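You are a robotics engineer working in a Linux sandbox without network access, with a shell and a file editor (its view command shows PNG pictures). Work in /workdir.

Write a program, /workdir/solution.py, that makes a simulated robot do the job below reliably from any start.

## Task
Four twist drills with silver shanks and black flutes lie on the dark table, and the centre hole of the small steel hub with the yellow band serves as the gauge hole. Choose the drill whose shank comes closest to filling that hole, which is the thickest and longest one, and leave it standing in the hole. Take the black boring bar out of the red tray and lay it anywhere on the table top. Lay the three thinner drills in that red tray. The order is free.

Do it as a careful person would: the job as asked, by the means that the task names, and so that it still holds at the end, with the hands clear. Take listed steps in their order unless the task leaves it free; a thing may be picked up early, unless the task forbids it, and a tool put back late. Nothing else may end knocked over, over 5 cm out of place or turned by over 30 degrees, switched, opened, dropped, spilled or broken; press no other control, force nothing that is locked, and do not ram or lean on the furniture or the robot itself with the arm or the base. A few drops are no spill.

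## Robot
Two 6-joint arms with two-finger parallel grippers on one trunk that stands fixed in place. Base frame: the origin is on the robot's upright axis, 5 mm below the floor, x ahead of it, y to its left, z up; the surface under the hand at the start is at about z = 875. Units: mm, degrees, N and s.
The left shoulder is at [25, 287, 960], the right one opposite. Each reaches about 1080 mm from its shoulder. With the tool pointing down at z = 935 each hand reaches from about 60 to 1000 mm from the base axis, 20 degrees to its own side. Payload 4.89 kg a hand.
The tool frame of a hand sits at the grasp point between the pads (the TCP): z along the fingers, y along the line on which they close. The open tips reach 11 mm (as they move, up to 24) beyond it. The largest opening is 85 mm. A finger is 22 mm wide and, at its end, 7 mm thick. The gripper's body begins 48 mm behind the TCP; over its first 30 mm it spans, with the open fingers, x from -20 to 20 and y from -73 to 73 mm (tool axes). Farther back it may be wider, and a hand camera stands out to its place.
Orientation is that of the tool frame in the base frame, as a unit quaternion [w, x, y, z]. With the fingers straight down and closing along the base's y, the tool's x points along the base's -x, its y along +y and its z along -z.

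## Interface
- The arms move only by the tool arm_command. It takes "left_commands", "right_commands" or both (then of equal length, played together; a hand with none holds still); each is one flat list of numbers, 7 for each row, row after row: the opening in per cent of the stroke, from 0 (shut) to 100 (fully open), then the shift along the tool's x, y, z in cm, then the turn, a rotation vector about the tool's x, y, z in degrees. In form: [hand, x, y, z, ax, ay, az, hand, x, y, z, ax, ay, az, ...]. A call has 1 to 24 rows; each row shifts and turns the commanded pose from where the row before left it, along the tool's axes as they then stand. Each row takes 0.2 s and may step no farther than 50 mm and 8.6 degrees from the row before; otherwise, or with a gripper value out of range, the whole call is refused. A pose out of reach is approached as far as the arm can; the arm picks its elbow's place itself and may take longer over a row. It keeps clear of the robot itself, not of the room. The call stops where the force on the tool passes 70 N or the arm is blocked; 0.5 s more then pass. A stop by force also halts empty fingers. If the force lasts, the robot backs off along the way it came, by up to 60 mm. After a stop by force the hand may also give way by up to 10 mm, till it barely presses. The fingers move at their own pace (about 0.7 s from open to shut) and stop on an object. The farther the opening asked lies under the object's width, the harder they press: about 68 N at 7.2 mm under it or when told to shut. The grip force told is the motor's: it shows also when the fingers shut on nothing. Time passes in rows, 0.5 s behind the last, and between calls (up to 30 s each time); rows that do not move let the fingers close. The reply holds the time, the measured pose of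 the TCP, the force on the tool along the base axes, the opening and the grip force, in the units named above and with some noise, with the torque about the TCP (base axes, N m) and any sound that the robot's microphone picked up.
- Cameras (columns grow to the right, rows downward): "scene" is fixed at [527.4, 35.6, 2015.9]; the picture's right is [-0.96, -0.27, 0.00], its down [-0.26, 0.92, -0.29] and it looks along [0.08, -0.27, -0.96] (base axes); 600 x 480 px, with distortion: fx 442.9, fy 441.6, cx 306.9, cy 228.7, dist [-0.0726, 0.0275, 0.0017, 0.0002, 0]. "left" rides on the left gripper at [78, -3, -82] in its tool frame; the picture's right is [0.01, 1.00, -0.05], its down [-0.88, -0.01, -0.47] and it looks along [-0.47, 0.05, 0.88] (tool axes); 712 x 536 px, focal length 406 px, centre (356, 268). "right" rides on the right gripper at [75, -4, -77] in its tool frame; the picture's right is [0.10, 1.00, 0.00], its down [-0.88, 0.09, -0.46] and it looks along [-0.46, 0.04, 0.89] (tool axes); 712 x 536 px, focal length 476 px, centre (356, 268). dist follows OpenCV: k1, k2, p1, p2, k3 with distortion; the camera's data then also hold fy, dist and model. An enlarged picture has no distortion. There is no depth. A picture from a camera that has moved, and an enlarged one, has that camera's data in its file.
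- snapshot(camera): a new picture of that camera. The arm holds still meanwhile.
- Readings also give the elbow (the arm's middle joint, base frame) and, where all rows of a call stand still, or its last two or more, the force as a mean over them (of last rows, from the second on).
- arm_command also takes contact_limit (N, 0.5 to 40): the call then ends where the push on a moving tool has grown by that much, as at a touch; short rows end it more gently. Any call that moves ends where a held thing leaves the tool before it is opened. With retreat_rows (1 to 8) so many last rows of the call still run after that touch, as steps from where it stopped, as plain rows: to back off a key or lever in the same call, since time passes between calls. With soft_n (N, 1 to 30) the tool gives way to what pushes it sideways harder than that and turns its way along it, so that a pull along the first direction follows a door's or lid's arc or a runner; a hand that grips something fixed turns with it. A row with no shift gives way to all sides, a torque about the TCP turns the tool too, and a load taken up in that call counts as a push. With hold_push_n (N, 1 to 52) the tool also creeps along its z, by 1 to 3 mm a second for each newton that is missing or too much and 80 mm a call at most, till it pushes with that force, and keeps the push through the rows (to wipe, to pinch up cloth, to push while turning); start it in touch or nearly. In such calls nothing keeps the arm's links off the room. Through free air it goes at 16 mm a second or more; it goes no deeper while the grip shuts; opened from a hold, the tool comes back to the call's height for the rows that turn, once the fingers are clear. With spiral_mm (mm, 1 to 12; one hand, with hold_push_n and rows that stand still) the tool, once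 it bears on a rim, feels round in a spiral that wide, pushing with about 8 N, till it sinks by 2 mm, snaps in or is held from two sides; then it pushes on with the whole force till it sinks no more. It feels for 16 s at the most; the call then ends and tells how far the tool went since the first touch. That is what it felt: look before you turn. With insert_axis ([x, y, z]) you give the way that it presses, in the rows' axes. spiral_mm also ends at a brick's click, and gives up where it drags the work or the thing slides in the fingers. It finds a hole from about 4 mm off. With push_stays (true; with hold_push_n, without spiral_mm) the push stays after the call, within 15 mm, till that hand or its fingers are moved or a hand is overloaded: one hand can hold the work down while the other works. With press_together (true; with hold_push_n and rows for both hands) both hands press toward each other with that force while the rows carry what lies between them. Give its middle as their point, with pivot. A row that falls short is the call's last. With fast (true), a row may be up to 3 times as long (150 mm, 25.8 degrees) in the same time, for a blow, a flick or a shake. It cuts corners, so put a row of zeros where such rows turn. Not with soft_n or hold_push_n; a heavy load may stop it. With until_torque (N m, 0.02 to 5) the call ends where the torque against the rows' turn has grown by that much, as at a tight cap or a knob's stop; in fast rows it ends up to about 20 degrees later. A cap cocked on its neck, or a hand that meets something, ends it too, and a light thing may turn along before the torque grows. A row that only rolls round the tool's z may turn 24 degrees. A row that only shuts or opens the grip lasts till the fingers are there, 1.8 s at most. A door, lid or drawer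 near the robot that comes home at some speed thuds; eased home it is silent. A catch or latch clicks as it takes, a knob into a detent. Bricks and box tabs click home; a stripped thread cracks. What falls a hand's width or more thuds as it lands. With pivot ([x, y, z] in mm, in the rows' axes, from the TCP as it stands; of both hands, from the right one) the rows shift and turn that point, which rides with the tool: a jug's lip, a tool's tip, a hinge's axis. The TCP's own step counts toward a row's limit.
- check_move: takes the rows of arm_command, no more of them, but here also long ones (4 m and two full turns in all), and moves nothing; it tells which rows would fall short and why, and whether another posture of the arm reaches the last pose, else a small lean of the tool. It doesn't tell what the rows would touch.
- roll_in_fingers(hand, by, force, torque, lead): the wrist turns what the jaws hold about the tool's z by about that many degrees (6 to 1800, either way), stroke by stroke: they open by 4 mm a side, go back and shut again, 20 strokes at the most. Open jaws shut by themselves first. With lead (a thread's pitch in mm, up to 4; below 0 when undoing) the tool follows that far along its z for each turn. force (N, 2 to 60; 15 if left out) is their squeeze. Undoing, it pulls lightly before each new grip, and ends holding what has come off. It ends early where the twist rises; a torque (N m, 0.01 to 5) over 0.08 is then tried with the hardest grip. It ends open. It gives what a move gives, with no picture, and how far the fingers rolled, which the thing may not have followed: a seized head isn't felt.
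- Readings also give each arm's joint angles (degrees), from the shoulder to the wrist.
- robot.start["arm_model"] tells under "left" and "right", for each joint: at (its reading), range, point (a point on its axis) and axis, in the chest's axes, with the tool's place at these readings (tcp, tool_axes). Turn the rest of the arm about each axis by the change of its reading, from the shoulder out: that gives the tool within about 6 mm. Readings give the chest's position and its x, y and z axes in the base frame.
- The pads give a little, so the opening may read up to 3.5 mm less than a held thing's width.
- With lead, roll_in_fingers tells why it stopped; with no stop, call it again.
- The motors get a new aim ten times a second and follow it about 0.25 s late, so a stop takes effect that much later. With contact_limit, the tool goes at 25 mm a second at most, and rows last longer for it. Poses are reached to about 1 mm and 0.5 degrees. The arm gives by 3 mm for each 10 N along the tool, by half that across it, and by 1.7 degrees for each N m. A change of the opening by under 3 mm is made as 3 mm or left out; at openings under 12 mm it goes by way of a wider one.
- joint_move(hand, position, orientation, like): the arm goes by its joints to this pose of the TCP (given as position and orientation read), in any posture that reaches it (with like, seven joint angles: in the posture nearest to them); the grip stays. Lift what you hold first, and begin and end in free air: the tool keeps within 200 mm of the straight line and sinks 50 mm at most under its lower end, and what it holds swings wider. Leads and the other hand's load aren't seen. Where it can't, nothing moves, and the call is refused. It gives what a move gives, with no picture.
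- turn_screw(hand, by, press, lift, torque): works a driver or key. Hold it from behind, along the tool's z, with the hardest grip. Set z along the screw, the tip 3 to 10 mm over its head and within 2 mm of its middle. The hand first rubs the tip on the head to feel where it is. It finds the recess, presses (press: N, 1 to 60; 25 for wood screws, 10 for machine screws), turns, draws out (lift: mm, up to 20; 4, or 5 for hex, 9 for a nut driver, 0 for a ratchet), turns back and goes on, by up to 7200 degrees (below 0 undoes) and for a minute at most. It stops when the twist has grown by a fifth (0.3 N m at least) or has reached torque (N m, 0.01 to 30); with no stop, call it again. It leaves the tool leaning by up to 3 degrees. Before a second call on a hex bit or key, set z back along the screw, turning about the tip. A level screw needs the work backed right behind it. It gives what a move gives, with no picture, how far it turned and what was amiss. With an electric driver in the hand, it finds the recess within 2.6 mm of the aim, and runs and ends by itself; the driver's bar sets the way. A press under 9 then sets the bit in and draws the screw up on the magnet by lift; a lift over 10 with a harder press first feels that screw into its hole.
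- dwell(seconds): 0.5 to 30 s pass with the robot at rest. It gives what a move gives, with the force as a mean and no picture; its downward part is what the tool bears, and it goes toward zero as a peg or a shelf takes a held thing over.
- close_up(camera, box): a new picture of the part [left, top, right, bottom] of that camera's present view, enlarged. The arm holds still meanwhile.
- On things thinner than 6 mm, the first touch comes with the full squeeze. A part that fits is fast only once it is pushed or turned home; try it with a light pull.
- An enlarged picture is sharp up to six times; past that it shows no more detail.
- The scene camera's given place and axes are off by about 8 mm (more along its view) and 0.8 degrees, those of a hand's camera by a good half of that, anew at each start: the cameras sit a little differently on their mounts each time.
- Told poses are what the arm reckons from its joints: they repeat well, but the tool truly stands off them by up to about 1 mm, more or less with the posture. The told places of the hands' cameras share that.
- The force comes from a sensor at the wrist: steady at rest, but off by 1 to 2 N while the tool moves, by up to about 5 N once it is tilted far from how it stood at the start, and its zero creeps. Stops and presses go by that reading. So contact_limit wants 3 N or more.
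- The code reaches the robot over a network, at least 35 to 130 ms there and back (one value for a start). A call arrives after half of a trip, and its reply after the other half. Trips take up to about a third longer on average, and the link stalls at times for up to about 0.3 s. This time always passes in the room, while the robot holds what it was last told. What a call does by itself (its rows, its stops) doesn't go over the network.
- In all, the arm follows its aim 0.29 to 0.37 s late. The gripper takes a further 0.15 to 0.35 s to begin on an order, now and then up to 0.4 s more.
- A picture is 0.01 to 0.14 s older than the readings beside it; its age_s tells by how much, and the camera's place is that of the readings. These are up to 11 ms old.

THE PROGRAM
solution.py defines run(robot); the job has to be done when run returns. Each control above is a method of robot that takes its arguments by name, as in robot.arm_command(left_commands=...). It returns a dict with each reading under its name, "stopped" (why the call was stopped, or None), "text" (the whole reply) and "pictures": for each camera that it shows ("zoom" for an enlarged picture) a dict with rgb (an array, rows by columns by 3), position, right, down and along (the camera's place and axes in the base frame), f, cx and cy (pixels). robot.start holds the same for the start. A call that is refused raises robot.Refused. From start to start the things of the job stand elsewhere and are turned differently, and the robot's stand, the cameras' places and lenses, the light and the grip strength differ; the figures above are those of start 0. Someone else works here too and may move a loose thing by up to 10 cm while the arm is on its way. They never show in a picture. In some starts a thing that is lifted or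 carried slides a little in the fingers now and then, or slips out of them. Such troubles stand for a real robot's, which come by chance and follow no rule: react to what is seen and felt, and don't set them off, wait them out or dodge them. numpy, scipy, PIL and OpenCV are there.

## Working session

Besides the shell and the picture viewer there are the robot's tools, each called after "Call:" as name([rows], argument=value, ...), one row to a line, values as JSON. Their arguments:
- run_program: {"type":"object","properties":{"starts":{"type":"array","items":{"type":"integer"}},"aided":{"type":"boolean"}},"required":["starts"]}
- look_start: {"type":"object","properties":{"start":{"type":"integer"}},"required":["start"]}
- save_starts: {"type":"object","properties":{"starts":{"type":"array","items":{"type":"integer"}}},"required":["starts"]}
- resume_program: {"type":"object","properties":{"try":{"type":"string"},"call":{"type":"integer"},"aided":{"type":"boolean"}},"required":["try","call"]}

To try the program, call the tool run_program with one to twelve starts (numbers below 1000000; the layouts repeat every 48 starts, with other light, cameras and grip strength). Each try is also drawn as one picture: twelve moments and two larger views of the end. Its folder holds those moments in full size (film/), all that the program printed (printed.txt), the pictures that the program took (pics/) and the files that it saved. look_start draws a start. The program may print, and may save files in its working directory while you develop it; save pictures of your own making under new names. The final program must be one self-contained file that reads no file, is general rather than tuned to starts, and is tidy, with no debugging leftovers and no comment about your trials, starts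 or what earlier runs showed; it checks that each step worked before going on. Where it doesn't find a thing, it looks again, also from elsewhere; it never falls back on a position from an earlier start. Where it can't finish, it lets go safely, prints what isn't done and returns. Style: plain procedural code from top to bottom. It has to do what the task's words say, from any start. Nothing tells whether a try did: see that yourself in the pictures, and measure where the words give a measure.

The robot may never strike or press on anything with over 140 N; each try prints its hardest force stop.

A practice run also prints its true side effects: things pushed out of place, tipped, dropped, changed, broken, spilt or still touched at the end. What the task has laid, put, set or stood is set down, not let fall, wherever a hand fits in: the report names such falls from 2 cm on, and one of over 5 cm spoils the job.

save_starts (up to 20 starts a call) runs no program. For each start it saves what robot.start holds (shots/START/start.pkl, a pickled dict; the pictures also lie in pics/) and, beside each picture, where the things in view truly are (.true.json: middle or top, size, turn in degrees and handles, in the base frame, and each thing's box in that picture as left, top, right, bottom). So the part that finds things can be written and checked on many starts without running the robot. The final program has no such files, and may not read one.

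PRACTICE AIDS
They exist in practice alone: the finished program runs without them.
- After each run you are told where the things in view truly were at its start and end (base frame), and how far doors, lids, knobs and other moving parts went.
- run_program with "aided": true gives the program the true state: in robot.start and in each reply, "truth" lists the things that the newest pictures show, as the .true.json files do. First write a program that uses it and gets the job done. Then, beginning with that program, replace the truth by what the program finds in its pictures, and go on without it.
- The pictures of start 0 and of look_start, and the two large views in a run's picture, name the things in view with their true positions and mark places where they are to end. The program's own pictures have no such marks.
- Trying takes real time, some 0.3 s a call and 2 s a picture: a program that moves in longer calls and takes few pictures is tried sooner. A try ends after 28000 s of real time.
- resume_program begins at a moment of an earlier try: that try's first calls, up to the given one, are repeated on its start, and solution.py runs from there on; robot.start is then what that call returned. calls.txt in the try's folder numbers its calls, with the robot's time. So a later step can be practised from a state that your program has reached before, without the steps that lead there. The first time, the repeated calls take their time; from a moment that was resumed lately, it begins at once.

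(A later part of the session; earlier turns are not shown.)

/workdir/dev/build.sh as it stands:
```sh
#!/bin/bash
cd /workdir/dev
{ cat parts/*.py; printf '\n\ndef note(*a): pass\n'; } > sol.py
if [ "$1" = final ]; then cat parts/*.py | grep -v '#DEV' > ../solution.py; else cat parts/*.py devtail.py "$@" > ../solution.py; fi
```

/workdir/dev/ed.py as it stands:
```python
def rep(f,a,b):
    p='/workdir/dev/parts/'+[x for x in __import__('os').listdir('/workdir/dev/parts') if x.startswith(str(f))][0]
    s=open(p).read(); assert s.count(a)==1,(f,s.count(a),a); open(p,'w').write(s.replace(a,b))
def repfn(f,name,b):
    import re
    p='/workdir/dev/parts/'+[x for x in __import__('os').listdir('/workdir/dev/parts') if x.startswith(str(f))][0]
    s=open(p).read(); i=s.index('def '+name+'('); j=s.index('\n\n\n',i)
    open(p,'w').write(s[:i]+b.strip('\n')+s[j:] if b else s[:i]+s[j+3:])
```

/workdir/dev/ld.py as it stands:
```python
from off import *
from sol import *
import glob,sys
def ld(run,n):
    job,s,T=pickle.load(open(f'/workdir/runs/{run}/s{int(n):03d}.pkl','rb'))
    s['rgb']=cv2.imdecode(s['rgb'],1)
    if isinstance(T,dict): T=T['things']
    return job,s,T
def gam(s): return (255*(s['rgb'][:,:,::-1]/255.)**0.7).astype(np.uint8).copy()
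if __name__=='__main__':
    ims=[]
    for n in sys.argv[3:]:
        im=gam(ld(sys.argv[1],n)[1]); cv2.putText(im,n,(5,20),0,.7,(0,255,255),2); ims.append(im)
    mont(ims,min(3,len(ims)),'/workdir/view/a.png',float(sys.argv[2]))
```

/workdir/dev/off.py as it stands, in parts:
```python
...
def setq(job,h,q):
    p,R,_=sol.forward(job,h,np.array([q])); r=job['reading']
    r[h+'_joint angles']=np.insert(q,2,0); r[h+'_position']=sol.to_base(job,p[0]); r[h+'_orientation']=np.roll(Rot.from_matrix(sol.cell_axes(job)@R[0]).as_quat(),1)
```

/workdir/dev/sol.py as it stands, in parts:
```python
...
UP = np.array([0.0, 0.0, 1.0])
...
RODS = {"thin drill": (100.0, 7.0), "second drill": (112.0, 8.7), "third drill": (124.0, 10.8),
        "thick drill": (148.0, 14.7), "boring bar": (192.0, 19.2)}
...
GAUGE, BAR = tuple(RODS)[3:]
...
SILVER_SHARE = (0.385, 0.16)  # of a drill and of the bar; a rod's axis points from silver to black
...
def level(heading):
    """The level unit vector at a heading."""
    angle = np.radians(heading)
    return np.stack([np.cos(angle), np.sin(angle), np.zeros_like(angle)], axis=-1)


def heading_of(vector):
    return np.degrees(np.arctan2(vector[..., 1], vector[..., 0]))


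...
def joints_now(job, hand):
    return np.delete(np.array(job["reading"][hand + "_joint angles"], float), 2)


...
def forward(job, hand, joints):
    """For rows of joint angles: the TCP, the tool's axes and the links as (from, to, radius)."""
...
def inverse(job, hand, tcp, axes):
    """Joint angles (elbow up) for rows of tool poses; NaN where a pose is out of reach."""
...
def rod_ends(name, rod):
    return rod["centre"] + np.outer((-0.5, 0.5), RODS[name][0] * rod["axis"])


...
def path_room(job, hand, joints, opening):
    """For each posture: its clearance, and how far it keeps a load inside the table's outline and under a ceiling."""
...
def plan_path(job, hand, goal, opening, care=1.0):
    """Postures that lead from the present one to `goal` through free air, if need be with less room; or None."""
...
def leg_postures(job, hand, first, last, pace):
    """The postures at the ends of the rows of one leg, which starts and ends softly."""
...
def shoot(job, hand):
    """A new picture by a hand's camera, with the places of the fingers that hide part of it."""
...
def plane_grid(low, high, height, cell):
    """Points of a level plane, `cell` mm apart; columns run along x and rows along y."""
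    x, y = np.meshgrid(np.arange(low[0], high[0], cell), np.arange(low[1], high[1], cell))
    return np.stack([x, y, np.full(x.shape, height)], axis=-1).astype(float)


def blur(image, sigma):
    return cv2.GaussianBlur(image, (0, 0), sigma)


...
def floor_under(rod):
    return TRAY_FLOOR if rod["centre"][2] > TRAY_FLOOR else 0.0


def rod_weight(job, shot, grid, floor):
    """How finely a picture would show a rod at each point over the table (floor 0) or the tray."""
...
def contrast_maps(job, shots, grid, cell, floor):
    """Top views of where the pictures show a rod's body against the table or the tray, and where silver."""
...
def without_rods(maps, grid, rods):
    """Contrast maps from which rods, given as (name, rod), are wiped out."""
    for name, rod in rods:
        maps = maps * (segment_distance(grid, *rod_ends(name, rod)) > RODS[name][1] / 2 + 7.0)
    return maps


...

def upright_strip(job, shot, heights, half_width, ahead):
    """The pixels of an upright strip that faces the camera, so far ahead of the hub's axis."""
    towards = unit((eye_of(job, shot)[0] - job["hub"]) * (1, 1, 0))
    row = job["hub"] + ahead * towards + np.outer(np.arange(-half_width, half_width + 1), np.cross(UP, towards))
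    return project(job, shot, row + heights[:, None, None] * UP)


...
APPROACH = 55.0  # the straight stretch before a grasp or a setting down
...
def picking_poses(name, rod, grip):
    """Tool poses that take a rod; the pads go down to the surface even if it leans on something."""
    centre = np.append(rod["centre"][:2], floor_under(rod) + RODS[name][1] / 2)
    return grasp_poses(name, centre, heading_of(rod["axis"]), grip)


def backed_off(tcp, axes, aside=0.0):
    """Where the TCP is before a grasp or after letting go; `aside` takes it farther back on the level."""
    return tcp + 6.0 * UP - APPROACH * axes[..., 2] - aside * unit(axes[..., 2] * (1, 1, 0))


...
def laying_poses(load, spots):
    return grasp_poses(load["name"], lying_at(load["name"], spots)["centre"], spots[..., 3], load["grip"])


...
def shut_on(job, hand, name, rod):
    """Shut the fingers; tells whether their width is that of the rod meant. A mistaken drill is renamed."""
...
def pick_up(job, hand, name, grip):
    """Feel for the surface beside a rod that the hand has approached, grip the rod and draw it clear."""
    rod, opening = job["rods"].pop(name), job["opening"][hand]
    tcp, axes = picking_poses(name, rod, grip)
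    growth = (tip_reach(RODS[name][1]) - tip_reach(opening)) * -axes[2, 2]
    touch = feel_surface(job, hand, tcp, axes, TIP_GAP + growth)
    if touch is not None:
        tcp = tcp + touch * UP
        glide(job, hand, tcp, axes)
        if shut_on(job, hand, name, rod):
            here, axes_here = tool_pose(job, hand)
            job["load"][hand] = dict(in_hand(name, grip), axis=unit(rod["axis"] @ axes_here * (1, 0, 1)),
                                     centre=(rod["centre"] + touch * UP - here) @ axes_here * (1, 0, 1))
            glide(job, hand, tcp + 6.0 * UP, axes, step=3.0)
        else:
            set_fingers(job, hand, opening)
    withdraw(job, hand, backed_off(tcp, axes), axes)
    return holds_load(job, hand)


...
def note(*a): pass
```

```bash
cd /workdir/dev; sed -n '109,110p' ../runs/020_start132/calls.txt | cut -c1-300; cat > t16.py <<'E'
from ld import *
job,s,T=ld('020_start132',101); j2,s2,T2=ld('020_start132',110); h='right'; n='third drill'
L=j2['load'][h]; print(L)
rod=job['rods'].pop(n); tcp,axes=picking_poses(n,rod,L['grip']); setq(job,h,inverse(job,h,backed_off(tcp,axes),axes)[0]); job['load'][h]=L
tcp,axes=laying_poses(L,np.array([-75,2,85,220.])); goal=inverse(job,h,tcp+APPROACH*UP,axes)[0]
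P=plan_path(job,h,goal,12.9); print(P, joints_now(j2,h))
Q=np.vstack([leg_postures(job,h,a,b,.8) for a,b in itertools.pairwise(P)]); tcp,axes,_=forward(job,h,Q); e=rod_ends(n,L)
print(np.column_stack([tcp,tcp+axes@e[0],tcp+axes@e[1],path_room(job,h,Q,12.9)[:,0]]).round().astype(int))
E
python3 t16.py; python3 ld.py 020_start132 .6 101 110
```

```text
109 243.4 s arm_command
110 243.5 s snapshot
{'name': 'third drill', 'grip': array([-24.8, 180. ,  30. ,   0. ]), 'centre': array([28.35, -0.  ,  8.87]), 'axis': array([ 0.87,  0.  , -0.5 ])}
[[ 38.85  31.95  90.27 152.21  89.94  -0.11]
 [ 38.02  25.09 101.42 156.51  89.52  -0.83]
 [ 36.54  31.92  74.89 130.81 108.57  35.59]
 [ 38.18  53.06  38.   114.54 109.23  37.17]] [ 38.5  53.2  37.1 112.3 110.3  39.6]
[[-171 -127   81 -165  -85   59 -183 -208   59   21]
 [-171 -140   82 -165  -99   60 -182 -222   60   29]
 [-171 -164   82 -165 -122   60 -182 -245   60   48]
 [-171 -177   81 -165 -136   59 -183 -259   59   54]
 [-171 -182   81 -165 -141   59 -183 -263   59   54]
 [-168 -180   83 -162 -138   61 -181 -261   61   55]
 [-159 -172   88 -150 -132   66 -177 -253   67   52]
 [-145 -161   97 -132 -122   75 -170 -240   77   41]
 [-130 -151  108 -113 -113   85 -163 -227   88   35]
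 [-115 -142  119  -95 -106   96 -155 -214   99   33]
 [-100 -133  130  -77  -99  107 -147 -201  111   27]
 [ -86 -126  143  -59  -94  120 -139 -189  123   24]
 [ -71 -120  156  -42  -91  134 -130 -177  135   29]
 [ -63 -117  165  -31  -89  143 -125 -171  143   34]
 [ -60 -116  168  -28  -89  146 -123 -168  146   37]
 [ -60 -110  168  -28  -83  146 -123 -163  146   35]
 [ -59  -93  170  -27  -66  148 -122 -146  148   34]
 [ -58  -67  172  -26  -40  150 -121 -119  150   35]
 [ -58  -42  172  -26  -15  150 -121  -95  150   36]
 [ -58  -20  172  -26    7  150 -121  -73  150   35]
 [ -59    0  170  -27   27  148 -122  -53  148   36]
 [ -60   11  168  -28   38  146 -123  -42  146   37]
 [ -60   14  168  -28   41  146 -123  -38  146   34]]
```

View /workdir/view/a.png

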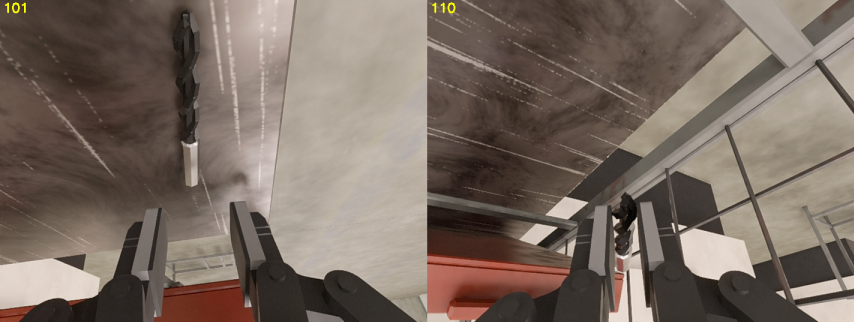

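```bash
cd /workdir/dev; python3 - <<'E'
from ed import *
rep(55,'''def upright_strip(''','''def lies_as_seen(job, shot, name, rod):
    """Whether a close picture shows a rod's black part where it was, rather than shifted along itself."""
    length, thickness = RODS[name]
    floor, plane = floor_under(rod), np.array([rod["axis"], level(heading_of(rod["axis"]) + 90.0)])
    flat = plane_grid((-130, -36), (130, 36), 0.0, 1.0)[..., :2]
    grid, near = rod["centre"] + flat @ plane, abs(flat[:, 0, 1]) <= thickness / 2
    silver = without_rods(contrast_maps(job, [shot], grid, 1.0, floor), grid, job["rods"].items())[1]
    black = cv2.blur(np.clip(-2.0 * silver, 0.0, 1.0), (3, 3))[near].max(axis=0)
    seen = np.mean(rod_weight(job, shot, grid[near], floor) > 0.0, axis=0) > 0.7
    shifts = np.arange(-100.0, 101.0, 2.0)
    share = (flat[0, :, 0] - shifts[:, None]) / length + 0.5
    fits = ((share > SILVER_SHARE[name == BAR]) & (share < 1.0)) @ (seen * (black - 0.6))
    note(job, "lies", name, shifts[fits.argmax()], fits.max() - fits[abs(shifts) < 11].max(), seen.sum())  #DEV
    job["dbg"] = black, seen  #DEV
    return fits.max() - fits[abs(shifts) < 11.0].max() < 999.0


def upright_strip(''')
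rep(70,'if shut_on(job, hand, name, rod):','if lies_as_seen(job, shoot(job, hand), name, rod) and shut_on(job, hand, name, rod):')
E
./build.sh; python3 -c "
from ld import *
import sol; sol.note=lambda j,*a: print(*a)
job,s,T=ld('020_start132',101); r=job['rods'].pop('third drill'); lies_as_seen(job,s,'third drill',r); lies_as_seen(job,s,'third drill',dict(r,centre=r['centre']+40*r['axis']))"
```

```text
lies third drill 0.0 0.0 198
lies third drill -40.0 12.293629 158
```

Call:
run_program(starts=[100,101,108,114,123,127,187,142], aided=true)

```text
start 100: the program ran to its end; ended at 304 s after 148 calls; force stops 0; side effects: none; picture: runs/021_start100/film.png
truly, at the start (base frame, mm): boring bar middle [729.0, 123.0, 955.0], turned -54.0 degrees; bay 7 table top [731.0, -315.0, 861.0], turned -142.0 degrees; twist drill middle [494.0, -14.0, 866.0], turned -81.0 degrees; red tool tray top [778.0, 60.0, 946.0], turned -52.0 degrees; twist drill middle [647.0, 50.0, 865.0], turned 64.0 degrees; twist drill middle [642.0, -22.0, 864.0], turned -127.0 degrees; twist drill middle [654.0, -109.0, 868.0], turned -148.0 degrees; hub bore top [703.0, -174.0, 871.0], turned 6.0 degrees; red tool tray middle [778.0, 60.0, 956.0], turned -52.0 degrees; leak master hub middle [703.0, -174.0, 883.0], turned -17.0 degrees; job card middle [780.0, 189.0, 1411.0], turned -52.0 degrees; carrier casting middle [788.0, -355.0, 882.0], turned -64.0 degrees
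truly, at the end (base frame, mm): boring bar middle [501.0, -252.0, 870.0], turned -52.0 degrees; bay 7 table top [731.0, -315.0, 861.0], turned -142.0 degrees; twist drill middle [811.0, 18.0, 951.0], turned -92.0 degrees; red tool tray top [779.0, 61.0, 946.0], turned -51.0 degrees; twist drill middle [766.0, 74.0, 950.0], turned 89.0 degrees; twist drill middle [723.0, 111.0, 949.0], turned -92.0 degrees; twist drill middle [702.0, -173.0, 945.0], turned -176.0 degrees; hub bore top [703.0, -174.0, 871.0], turned 6.0 degrees
The job is done.
t 304 real 443 [0, 1, 0, 0, 0]

start 101: the program ran to its end; ended at 335 s after 160 calls; force stops 0; side effects: none; picture: runs/021_start101/film.png
truly, at the start (base frame, mm): boring bar middle [738.0, 154.0, 965.0], turned -48.0 degrees; bay 7 table top [786.0, -282.0, 871.0], turned -136.0 degrees; twist drill middle [430.0, 7.0, 876.0], turned 45.0 degrees; red tool tray top [794.0, 97.0, 956.0], turned -46.0 degrees; twist drill middle [653.0, 79.0, 876.0], turned 119.0 degrees; twist drill middle [605.0, -45.0, 875.0], turned 13.0 degrees; twist drill middle [547.0, -171.0, 878.0], turned -91.0 degrees; hub bore top [707.0, -227.0, 881.0], turned -130.0 degrees; red tool tray middle [794.0, 97.0, 966.0], turned -46.0 degrees; leak master hub middle [707.0, -227.0, 893.0], turned -152.0 degrees; job card middle [782.0, 225.0, 1421.0], turned -46.0 degrees; carrier casting middle [809.0, -372.0, 892.0], turned -39.0 degrees
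truly, at the end (base frame, mm): boring bar middle [814.0, -112.0, 880.0], turned -16.0 degrees; bay 7 table top [786.0, -282.0, 871.0], turned -136.0 degrees; twist drill middle [820.0, 52.0, 961.0], turned 154.0 degrees; red tool tray top [794.0, 97.0, 956.0], turned -46.0 degrees; twist drill middle [822.0, 92.0, 961.0], turned -25.0 degrees; twist drill middle [740.0, 152.0, 960.0], turned -6.0 degrees; twist drill middle [706.0, -227.0, 955.0], turned -137.0 degrees; hub bore top [707.0, -227.0, 881.0], turned -130.0 degrees
The right arm was stopped in row 15 (right hand): the held thing left the tool.
The third drill has slipped out of the fingers.
The job is done.
t 335 real 481 [0, 0, 1, 0, 0]

start 108: the program ran to its end; ended at 821 s after 405 calls; force stops 0; side effects: twist drill on the floor; picture: runs/021_start108/film.png
truly, at the start (base frame, mm): boring bar middle [740.0, 141.0, 969.0], turned -50.0 degrees; bay 7 table top [770.0, -296.0, 874.0], turned -138.0 degrees; twist drill middle [586.0, 131.0, 880.0], turned 32.0 degrees; red tool tray top [794.0, 82.0, 959.0], turned -48.0 degrees; twist drill middle [663.0, 113.0, 879.0], turned 77.0 degrees; twist drill middle [732.0, 69.0, 878.0], turned -141.0 degrees; twist drill middle [786.0, -50.0, 882.0], turned 134.0 degrees; hub bore top [698.0, -173.0, 884.0], turned 57.0 degrees; job card middle [787.0, 210.0, 1424.0], turned -48.0 degrees; leak master hub middle [698.0, -173.0, 897.0], turned 34.0 degrees; red tool tray middle [794.0, 82.0, 969.0], turned -48.0 degrees
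truly, at the end (base frame, mm): boring bar middle [446.0, -143.0, 884.0], turned -49.0 degrees; bay 7 table top [770.0, -296.0, 874.0], turned -138.0 degrees; twist drill middle [417.0, 534.0, 10.0], turned -167.0 degrees; red tool tray top [794.0, 82.0, 959.0], turned -48.0 degrees; twist drill middle [768.0, 133.0, 964.0], turned -29.0 degrees; twist drill middle [802.0, 54.0, 963.0], turned 130.0 degrees; twist drill middle [698.0, -172.0, 958.0], turned 166.0 degrees; hub bore top [698.0, -173.0, 884.0], turned 57.0 degrees
truly, parts that move: mill 6 main switch turns from 0 (shut) to 90 (open) degrees: 90 at the start, 90 to 90 on the way, 90 at the end; mill 6 emergency stop slides from 0 (shut) to 9 (open) mm: 0 at the start, 0 to 0 on the way, 0 at the end
The boring bar has slipped out of the fingers.
The second drill has slipped out of the fingers.
The third drill has slipped out of the fingers.
The thick drill has slipped out of the fingers.
Not in its place: third drill
t 821 real 1192 [1, 1, 10, 2, 1]

start 114: the program ran to its end; ended at 424 s after 209 calls; force stops 0; side effects: none; picture: runs/021_start114/film.png
truly, at the start (base frame, mm): boring bar middle [722.0, 173.0, 967.0], turned -51.0 degrees; bay 7 table top [742.0, -264.0, 872.0], turned -139.0 degrees; twist drill middle [594.0, 201.0, 878.0], turned -172.0 degrees; red tool tray top [774.0, 113.0, 957.0], turned -49.0 degrees; twist drill middle [629.0, 137.0, 877.0], turned -140.0 degrees; twist drill middle [732.0, 104.0, 876.0], turned -124.0 degrees; twist drill middle [767.0, -69.0, 880.0], turned 178.0 degrees; hub bore top [497.0, 119.0, 882.0], turned 166.0 degrees; job card middle [770.0, 241.0, 1422.0], turned -49.0 degrees; leak master hub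 middle [497.0, 119.0, 895.0], turned 143.0 degrees; red tool tray middle [774.0, 113.0, 967.0], turned -49.0 degrees
truly, at the end (base frame, mm): boring bar middle [481.0, -175.0, 882.0], turned -49.0 degrees; bay 7 table top [742.0, -264.0, 872.0], turned -139.0 degrees; twist drill middle [805.0, 76.0, 963.0], turned 170.0 degrees; red tool tray top [774.0, 113.0, 957.0], turned -49.0 degrees; twist drill middle [756.0, 133.0, 962.0], turned 170.0 degrees; twist drill middle [737.0, 181.0, 961.0], turned 171.0 degrees; twist drill middle [497.0, 120.0, 956.0], turned -143.0 degrees; hub bore top [497.0, 119.0, 882.0], turned 166.0 degrees
The job is done.
t 424 real 598 [5, 0, 0, 0, 0]

start 123: the program ran to its end; ended at 534 s after 271 calls; force stops 0; side effects: none; picture: runs/021_start123/film.png
truly, at the start (base frame, mm): boring bar middle [830.0, 132.0, 975.0], turned -50.0 degrees; bay 7 table top [860.0, -305.0, 880.0], turned -138.0 degrees; twist drill middle [584.0, -12.0, 885.0], turned -86.0 degrees; red tool tray top [883.0, 72.0, 965.0], turned -48.0 degrees; twist drill middle [708.0, 62.0, 885.0], turned 58.0 degrees; twist drill middle [804.0, 32.0, 884.0], turned -66.0 degrees; twist drill middle [862.0, -127.0, 887.0], turned 44.0 degrees; hub bore top [658.0, -141.0, 890.0], turned 15.0 degrees; leak master hub middle [658.0, -141.0, 902.0], turned -7.0 degrees; job card middle [877.0, 201.0, 1430.0], turned -48.0 degrees; red tool tray middle [883.0, 72.0, 975.0], turned -48.0 degrees
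truly, at the end (base frame, mm): boring bar middle [748.0, -154.0, 890.0], turned -78.0 degrees; bay 7 table top [860.0, -305.0, 880.0], turned -138.0 degrees; twist drill middle [945.0, 1.0, 970.0], turned -8.0 degrees; red tool tray top [883.0, 72.0, 965.0], turned -48.0 degrees; twist drill middle [897.0, 56.0, 970.0], turned -9.0 degrees; twist drill middle [851.0, 112.0, 969.0], turned -8.0 degrees; twist drill middle [660.0, -140.0, 964.0], turned 53.0 degrees; hub bore top [658.0, -141.0, 890.0], turned 15.0 degrees
The right arm was stopped in row 23 (right hand): the held thing left the tool.
The thin drill has slipped out of the fingers.
The right arm was stopped in row 8 (right hand): the held thing left the tool.
The thin drill has slipped out of the fingers.
The thin drill has slipped out of the fingers.
The right arm was stopped in row 12 (right hand): the held thing left the tool.
The third drill has slipped out of the fingers.
The job is done.
t 534 real 783 [3, 0, 1, 0, 0]

start 127: the program ran to its end; ended at 414 s after 205 calls; force stops 0; side effects: none; picture: runs/021_start127/film.png
truly, at the start (base frame, mm): boring bar middle [725.0, 146.0, 974.0], turned -52.0 degrees; bay 7 table top [737.0, -292.0, 880.0], turned -140.0 degrees; twist drill middle [453.0, -26.0, 885.0], turned -130.0 degrees; red tool tray top [776.0, 84.0, 964.0], turned -50.0 degrees; twist drill middle [680.0, 64.0, 884.0], turned -55.0 degrees; twist drill middle [591.0, -127.0, 883.0], turned 97.0 degrees; twist drill middle [516.0, -250.0, 887.0], turned 146.0 degrees; hub bore top [423.0, -135.0, 889.0], turned 171.0 degrees; leak master hub middle [423.0, -135.0, 902.0], turned 149.0 degrees; job card middle [774.0, 213.0, 1429.0],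 turned -50.0 degrees; red tool tray middle [776.0, 84.0, 974.0], turned -50.0 degrees; carrier casting middle [680.0, -370.0, 900.0], turned -1.0 degrees
truly, at the end (base frame, mm): boring bar middle [808.0, -159.0, 889.0], turned -20.0 degrees; bay 7 table top [737.0, -292.0, 880.0], turned -140.0 degrees; twist drill middle [821.0, 29.0, 970.0], turned -11.0 degrees; red tool tray top [776.0, 85.0, 964.0], turned -50.0 degrees; twist drill middle [789.0, 68.0, 969.0], turned -11.0 degrees; twist drill middle [745.0, 124.0, 968.0], turned 169.0 degrees; twist drill middle [424.0, -134.0, 963.0], turned 128.0 degrees; hub bore top [423.0, -135.0, 889.0], turned 171.0 degrees; leak master hub middle [423.0, -135.0, 902.0], turned 149.0 degrees
The left arm was stopped in row 15 (left hand): the held thing left the tool.
The thin drill has slipped out of the fingers.
The job is done.
t 414 real 612 [2, 1, 0, 0, 0]

start 187: the program ran to its end; ended at 371 s after 178 calls; force stops 0; side effects: none; picture: runs/021_start187/film.png
truly, at the start (base frame, mm): boring bar middle [681.0, -312.0, 968.0], turned -89.0 degrees; bay 7 table top [428.0, -669.0, 874.0], turned -177.0 degrees; twist drill middle [441.0, -246.0, 879.0], turned -117.0 degrees; red tool tray top [685.0, -392.0, 958.0], turned -87.0 degrees; twist drill middle [638.0, -287.0, 878.0], turned 166.0 degrees; twist drill middle [664.0, -358.0, 877.0], turned -166.0 degrees; twist drill middle [587.0, -417.0, 881.0], turned -2.0 degrees; hub bore top [415.0, -362.0, 883.0], turned 164.0 degrees; leak master hub middle [415.0, -362.0, 896.0], turned 141.0 degrees; red tool tray middle [685.0, -392.0, 968.0], turned -87.0 degrees; carrier casting middle [599.0, -711.0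, 896.0], turned -46.0 degrees
truly, at the end (base frame, mm): boring bar middle [326.0, -656.0, 883.0], turned 93.0 degrees; bay 7 table top [428.0, -669.0, 874.0], turned -177.0 degrees; twist drill middle [689.0, -443.0, 964.0], turned 52.0 degrees; red tool tray top [685.0, -392.0, 958.0], turned -87.0 degrees; twist drill middle [658.0, -367.0, 963.0], turned 93.0 degrees; twist drill middle [698.0, -342.0, 962.0], turned -107.0 degrees; twist drill middle [416.0, -361.0, 957.0], turned -41.0 degrees; hub bore top [415.0, -362.0, 883.0], turned 164.0 degrees; leak master hub middle [415.0, -362.0, 896.0], turned 141.0 degrees
The thick drill has slipped out of the fingers.
The job is done.
t 371 real 552 [0, 0, 0, 1, 0]

start 142: the program ran to its end; ended at 395 s after 198 calls; force stops 0; side effects: none; picture: runs/021_start142/film.png
truly, at the start (base frame, mm): boring bar middle [696.0, 254.0, 971.0], turned -44.0 degrees; bay 7 table top [772.0, -177.0, 876.0], turned -132.0 degrees; twist drill middle [449.0, 128.0, 881.0], turned -123.0 degrees; red tool tray top [755.0, 201.0, 961.0], turned -42.0 degrees; twist drill middle [620.0, 128.0, 880.0], turned 152.0 degrees; twist drill middle [691.0, 163.0, 879.0], turned -37.0 degrees; twist drill middle [645.0, 20.0, 883.0], turned -147.0 degrees; hub bore top [477.0, -4.0, 886.0], turned 178.0 degrees; leak master hub middle [477.0, -4.0, 898.0], turned 156.0 degrees; job card middle [735.0, 328.0, 1426.0], turned -42.0 degrees; red tool tray middle [755.0, 201.0, 971.0], turned -42.0 degrees; carrier casting middle [867.0, -209.0, 895.0], turned -13.0 degrees
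truly, at the end (base frame, mm): boring bar middle [601.0, -211.0, 886.0], turned -42.0 degrees; bay 7 table top [772.0, -177.0, 876.0], turned -132.0 degrees; twist drill middle [729.0, 209.0, 966.0], turned -22.0 degrees; red tool tray top [756.0, 201.0, 961.0], turned -42.0 degrees; twist drill middle [782.0, 159.0, 965.0], turned 177.0 degrees; twist drill middle [760.0, 216.0, 964.0], turned -22.0 degrees; twist drill middle [476.0, -4.0, 960.0], turned 161.0 degrees; hub bore top [477.0, -4.0, 886.0], turned 178.0 degrees
The third drill has slipped out of the fingers.
The job is done.
t 395 real 575 [1, 0, 2, 0, 0]
```

```bash
cd /workdir; ls; ls dev; ls dev/parts; wc -l dev/parts/*; cat dev/build.sh
```

```text
dev
pics
runs
shots
solution.py
start0
view
base0.py
build.sh
cal
carry_0.pkl
carry_24.pkl
collect1.py
devtail.py
e1.py
e2.py
e3.py
e4.py
e5.py
e6.py
ed.py
ev.sh
feas.py
ld.py
lg.sh
mkcal.py
mont.py
near.py
off.py
parts
seqa.txt
seqb.txt
slips.py
sol.py
stats.py
t1.py
t10.py
t11.py
t12.py
t13.py
t14.py
t15.py
t16.py
t17.py
t18.py
t19.py
t2.py
t20.py
t3.py
t4.py
t5.py
t6.py
t7.py
t8.py
t9.py
t_cal.py
t_cal2.py
t_carry.py
t_plan.py
t_rod.py
t_round.py
t_seq.py
t_tray.py
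tray_cases.pkl
v1.py
v2.py
v3.py
v4.py
v5.py
vis.py
x0.py
x1.py
x2.py
x3.py
x4.py
10_head.py
20_geometry.py
30_motion.py
40_camera.py
45_calib.py
50_find.py
55_look.py
60_grasp.py
70_handle.py
   59 dev/parts/10_head.py
  339 dev/parts/20_geometry.py
   78 dev/parts/30_motion.py
  131 dev/parts/40_camera.py
   88 dev/parts/45_calib.py
  201 dev/parts/50_find.py
  195 dev/parts/55_look.py
  243 dev/parts/60_grasp.py
  268 dev/parts/70_handle.py
 1602 total
#!/bin/bash
cd /workdir/dev
{ cat parts/*.py; printf '\n\ndef note(*a): pass\n'; } > sol.py
if [ "$1" = final ]; then cat parts/*.py | grep -v '#DEV' > ../solution.py; else cat parts/*.py devtail.py "$@" > ../solution.py; fi
```

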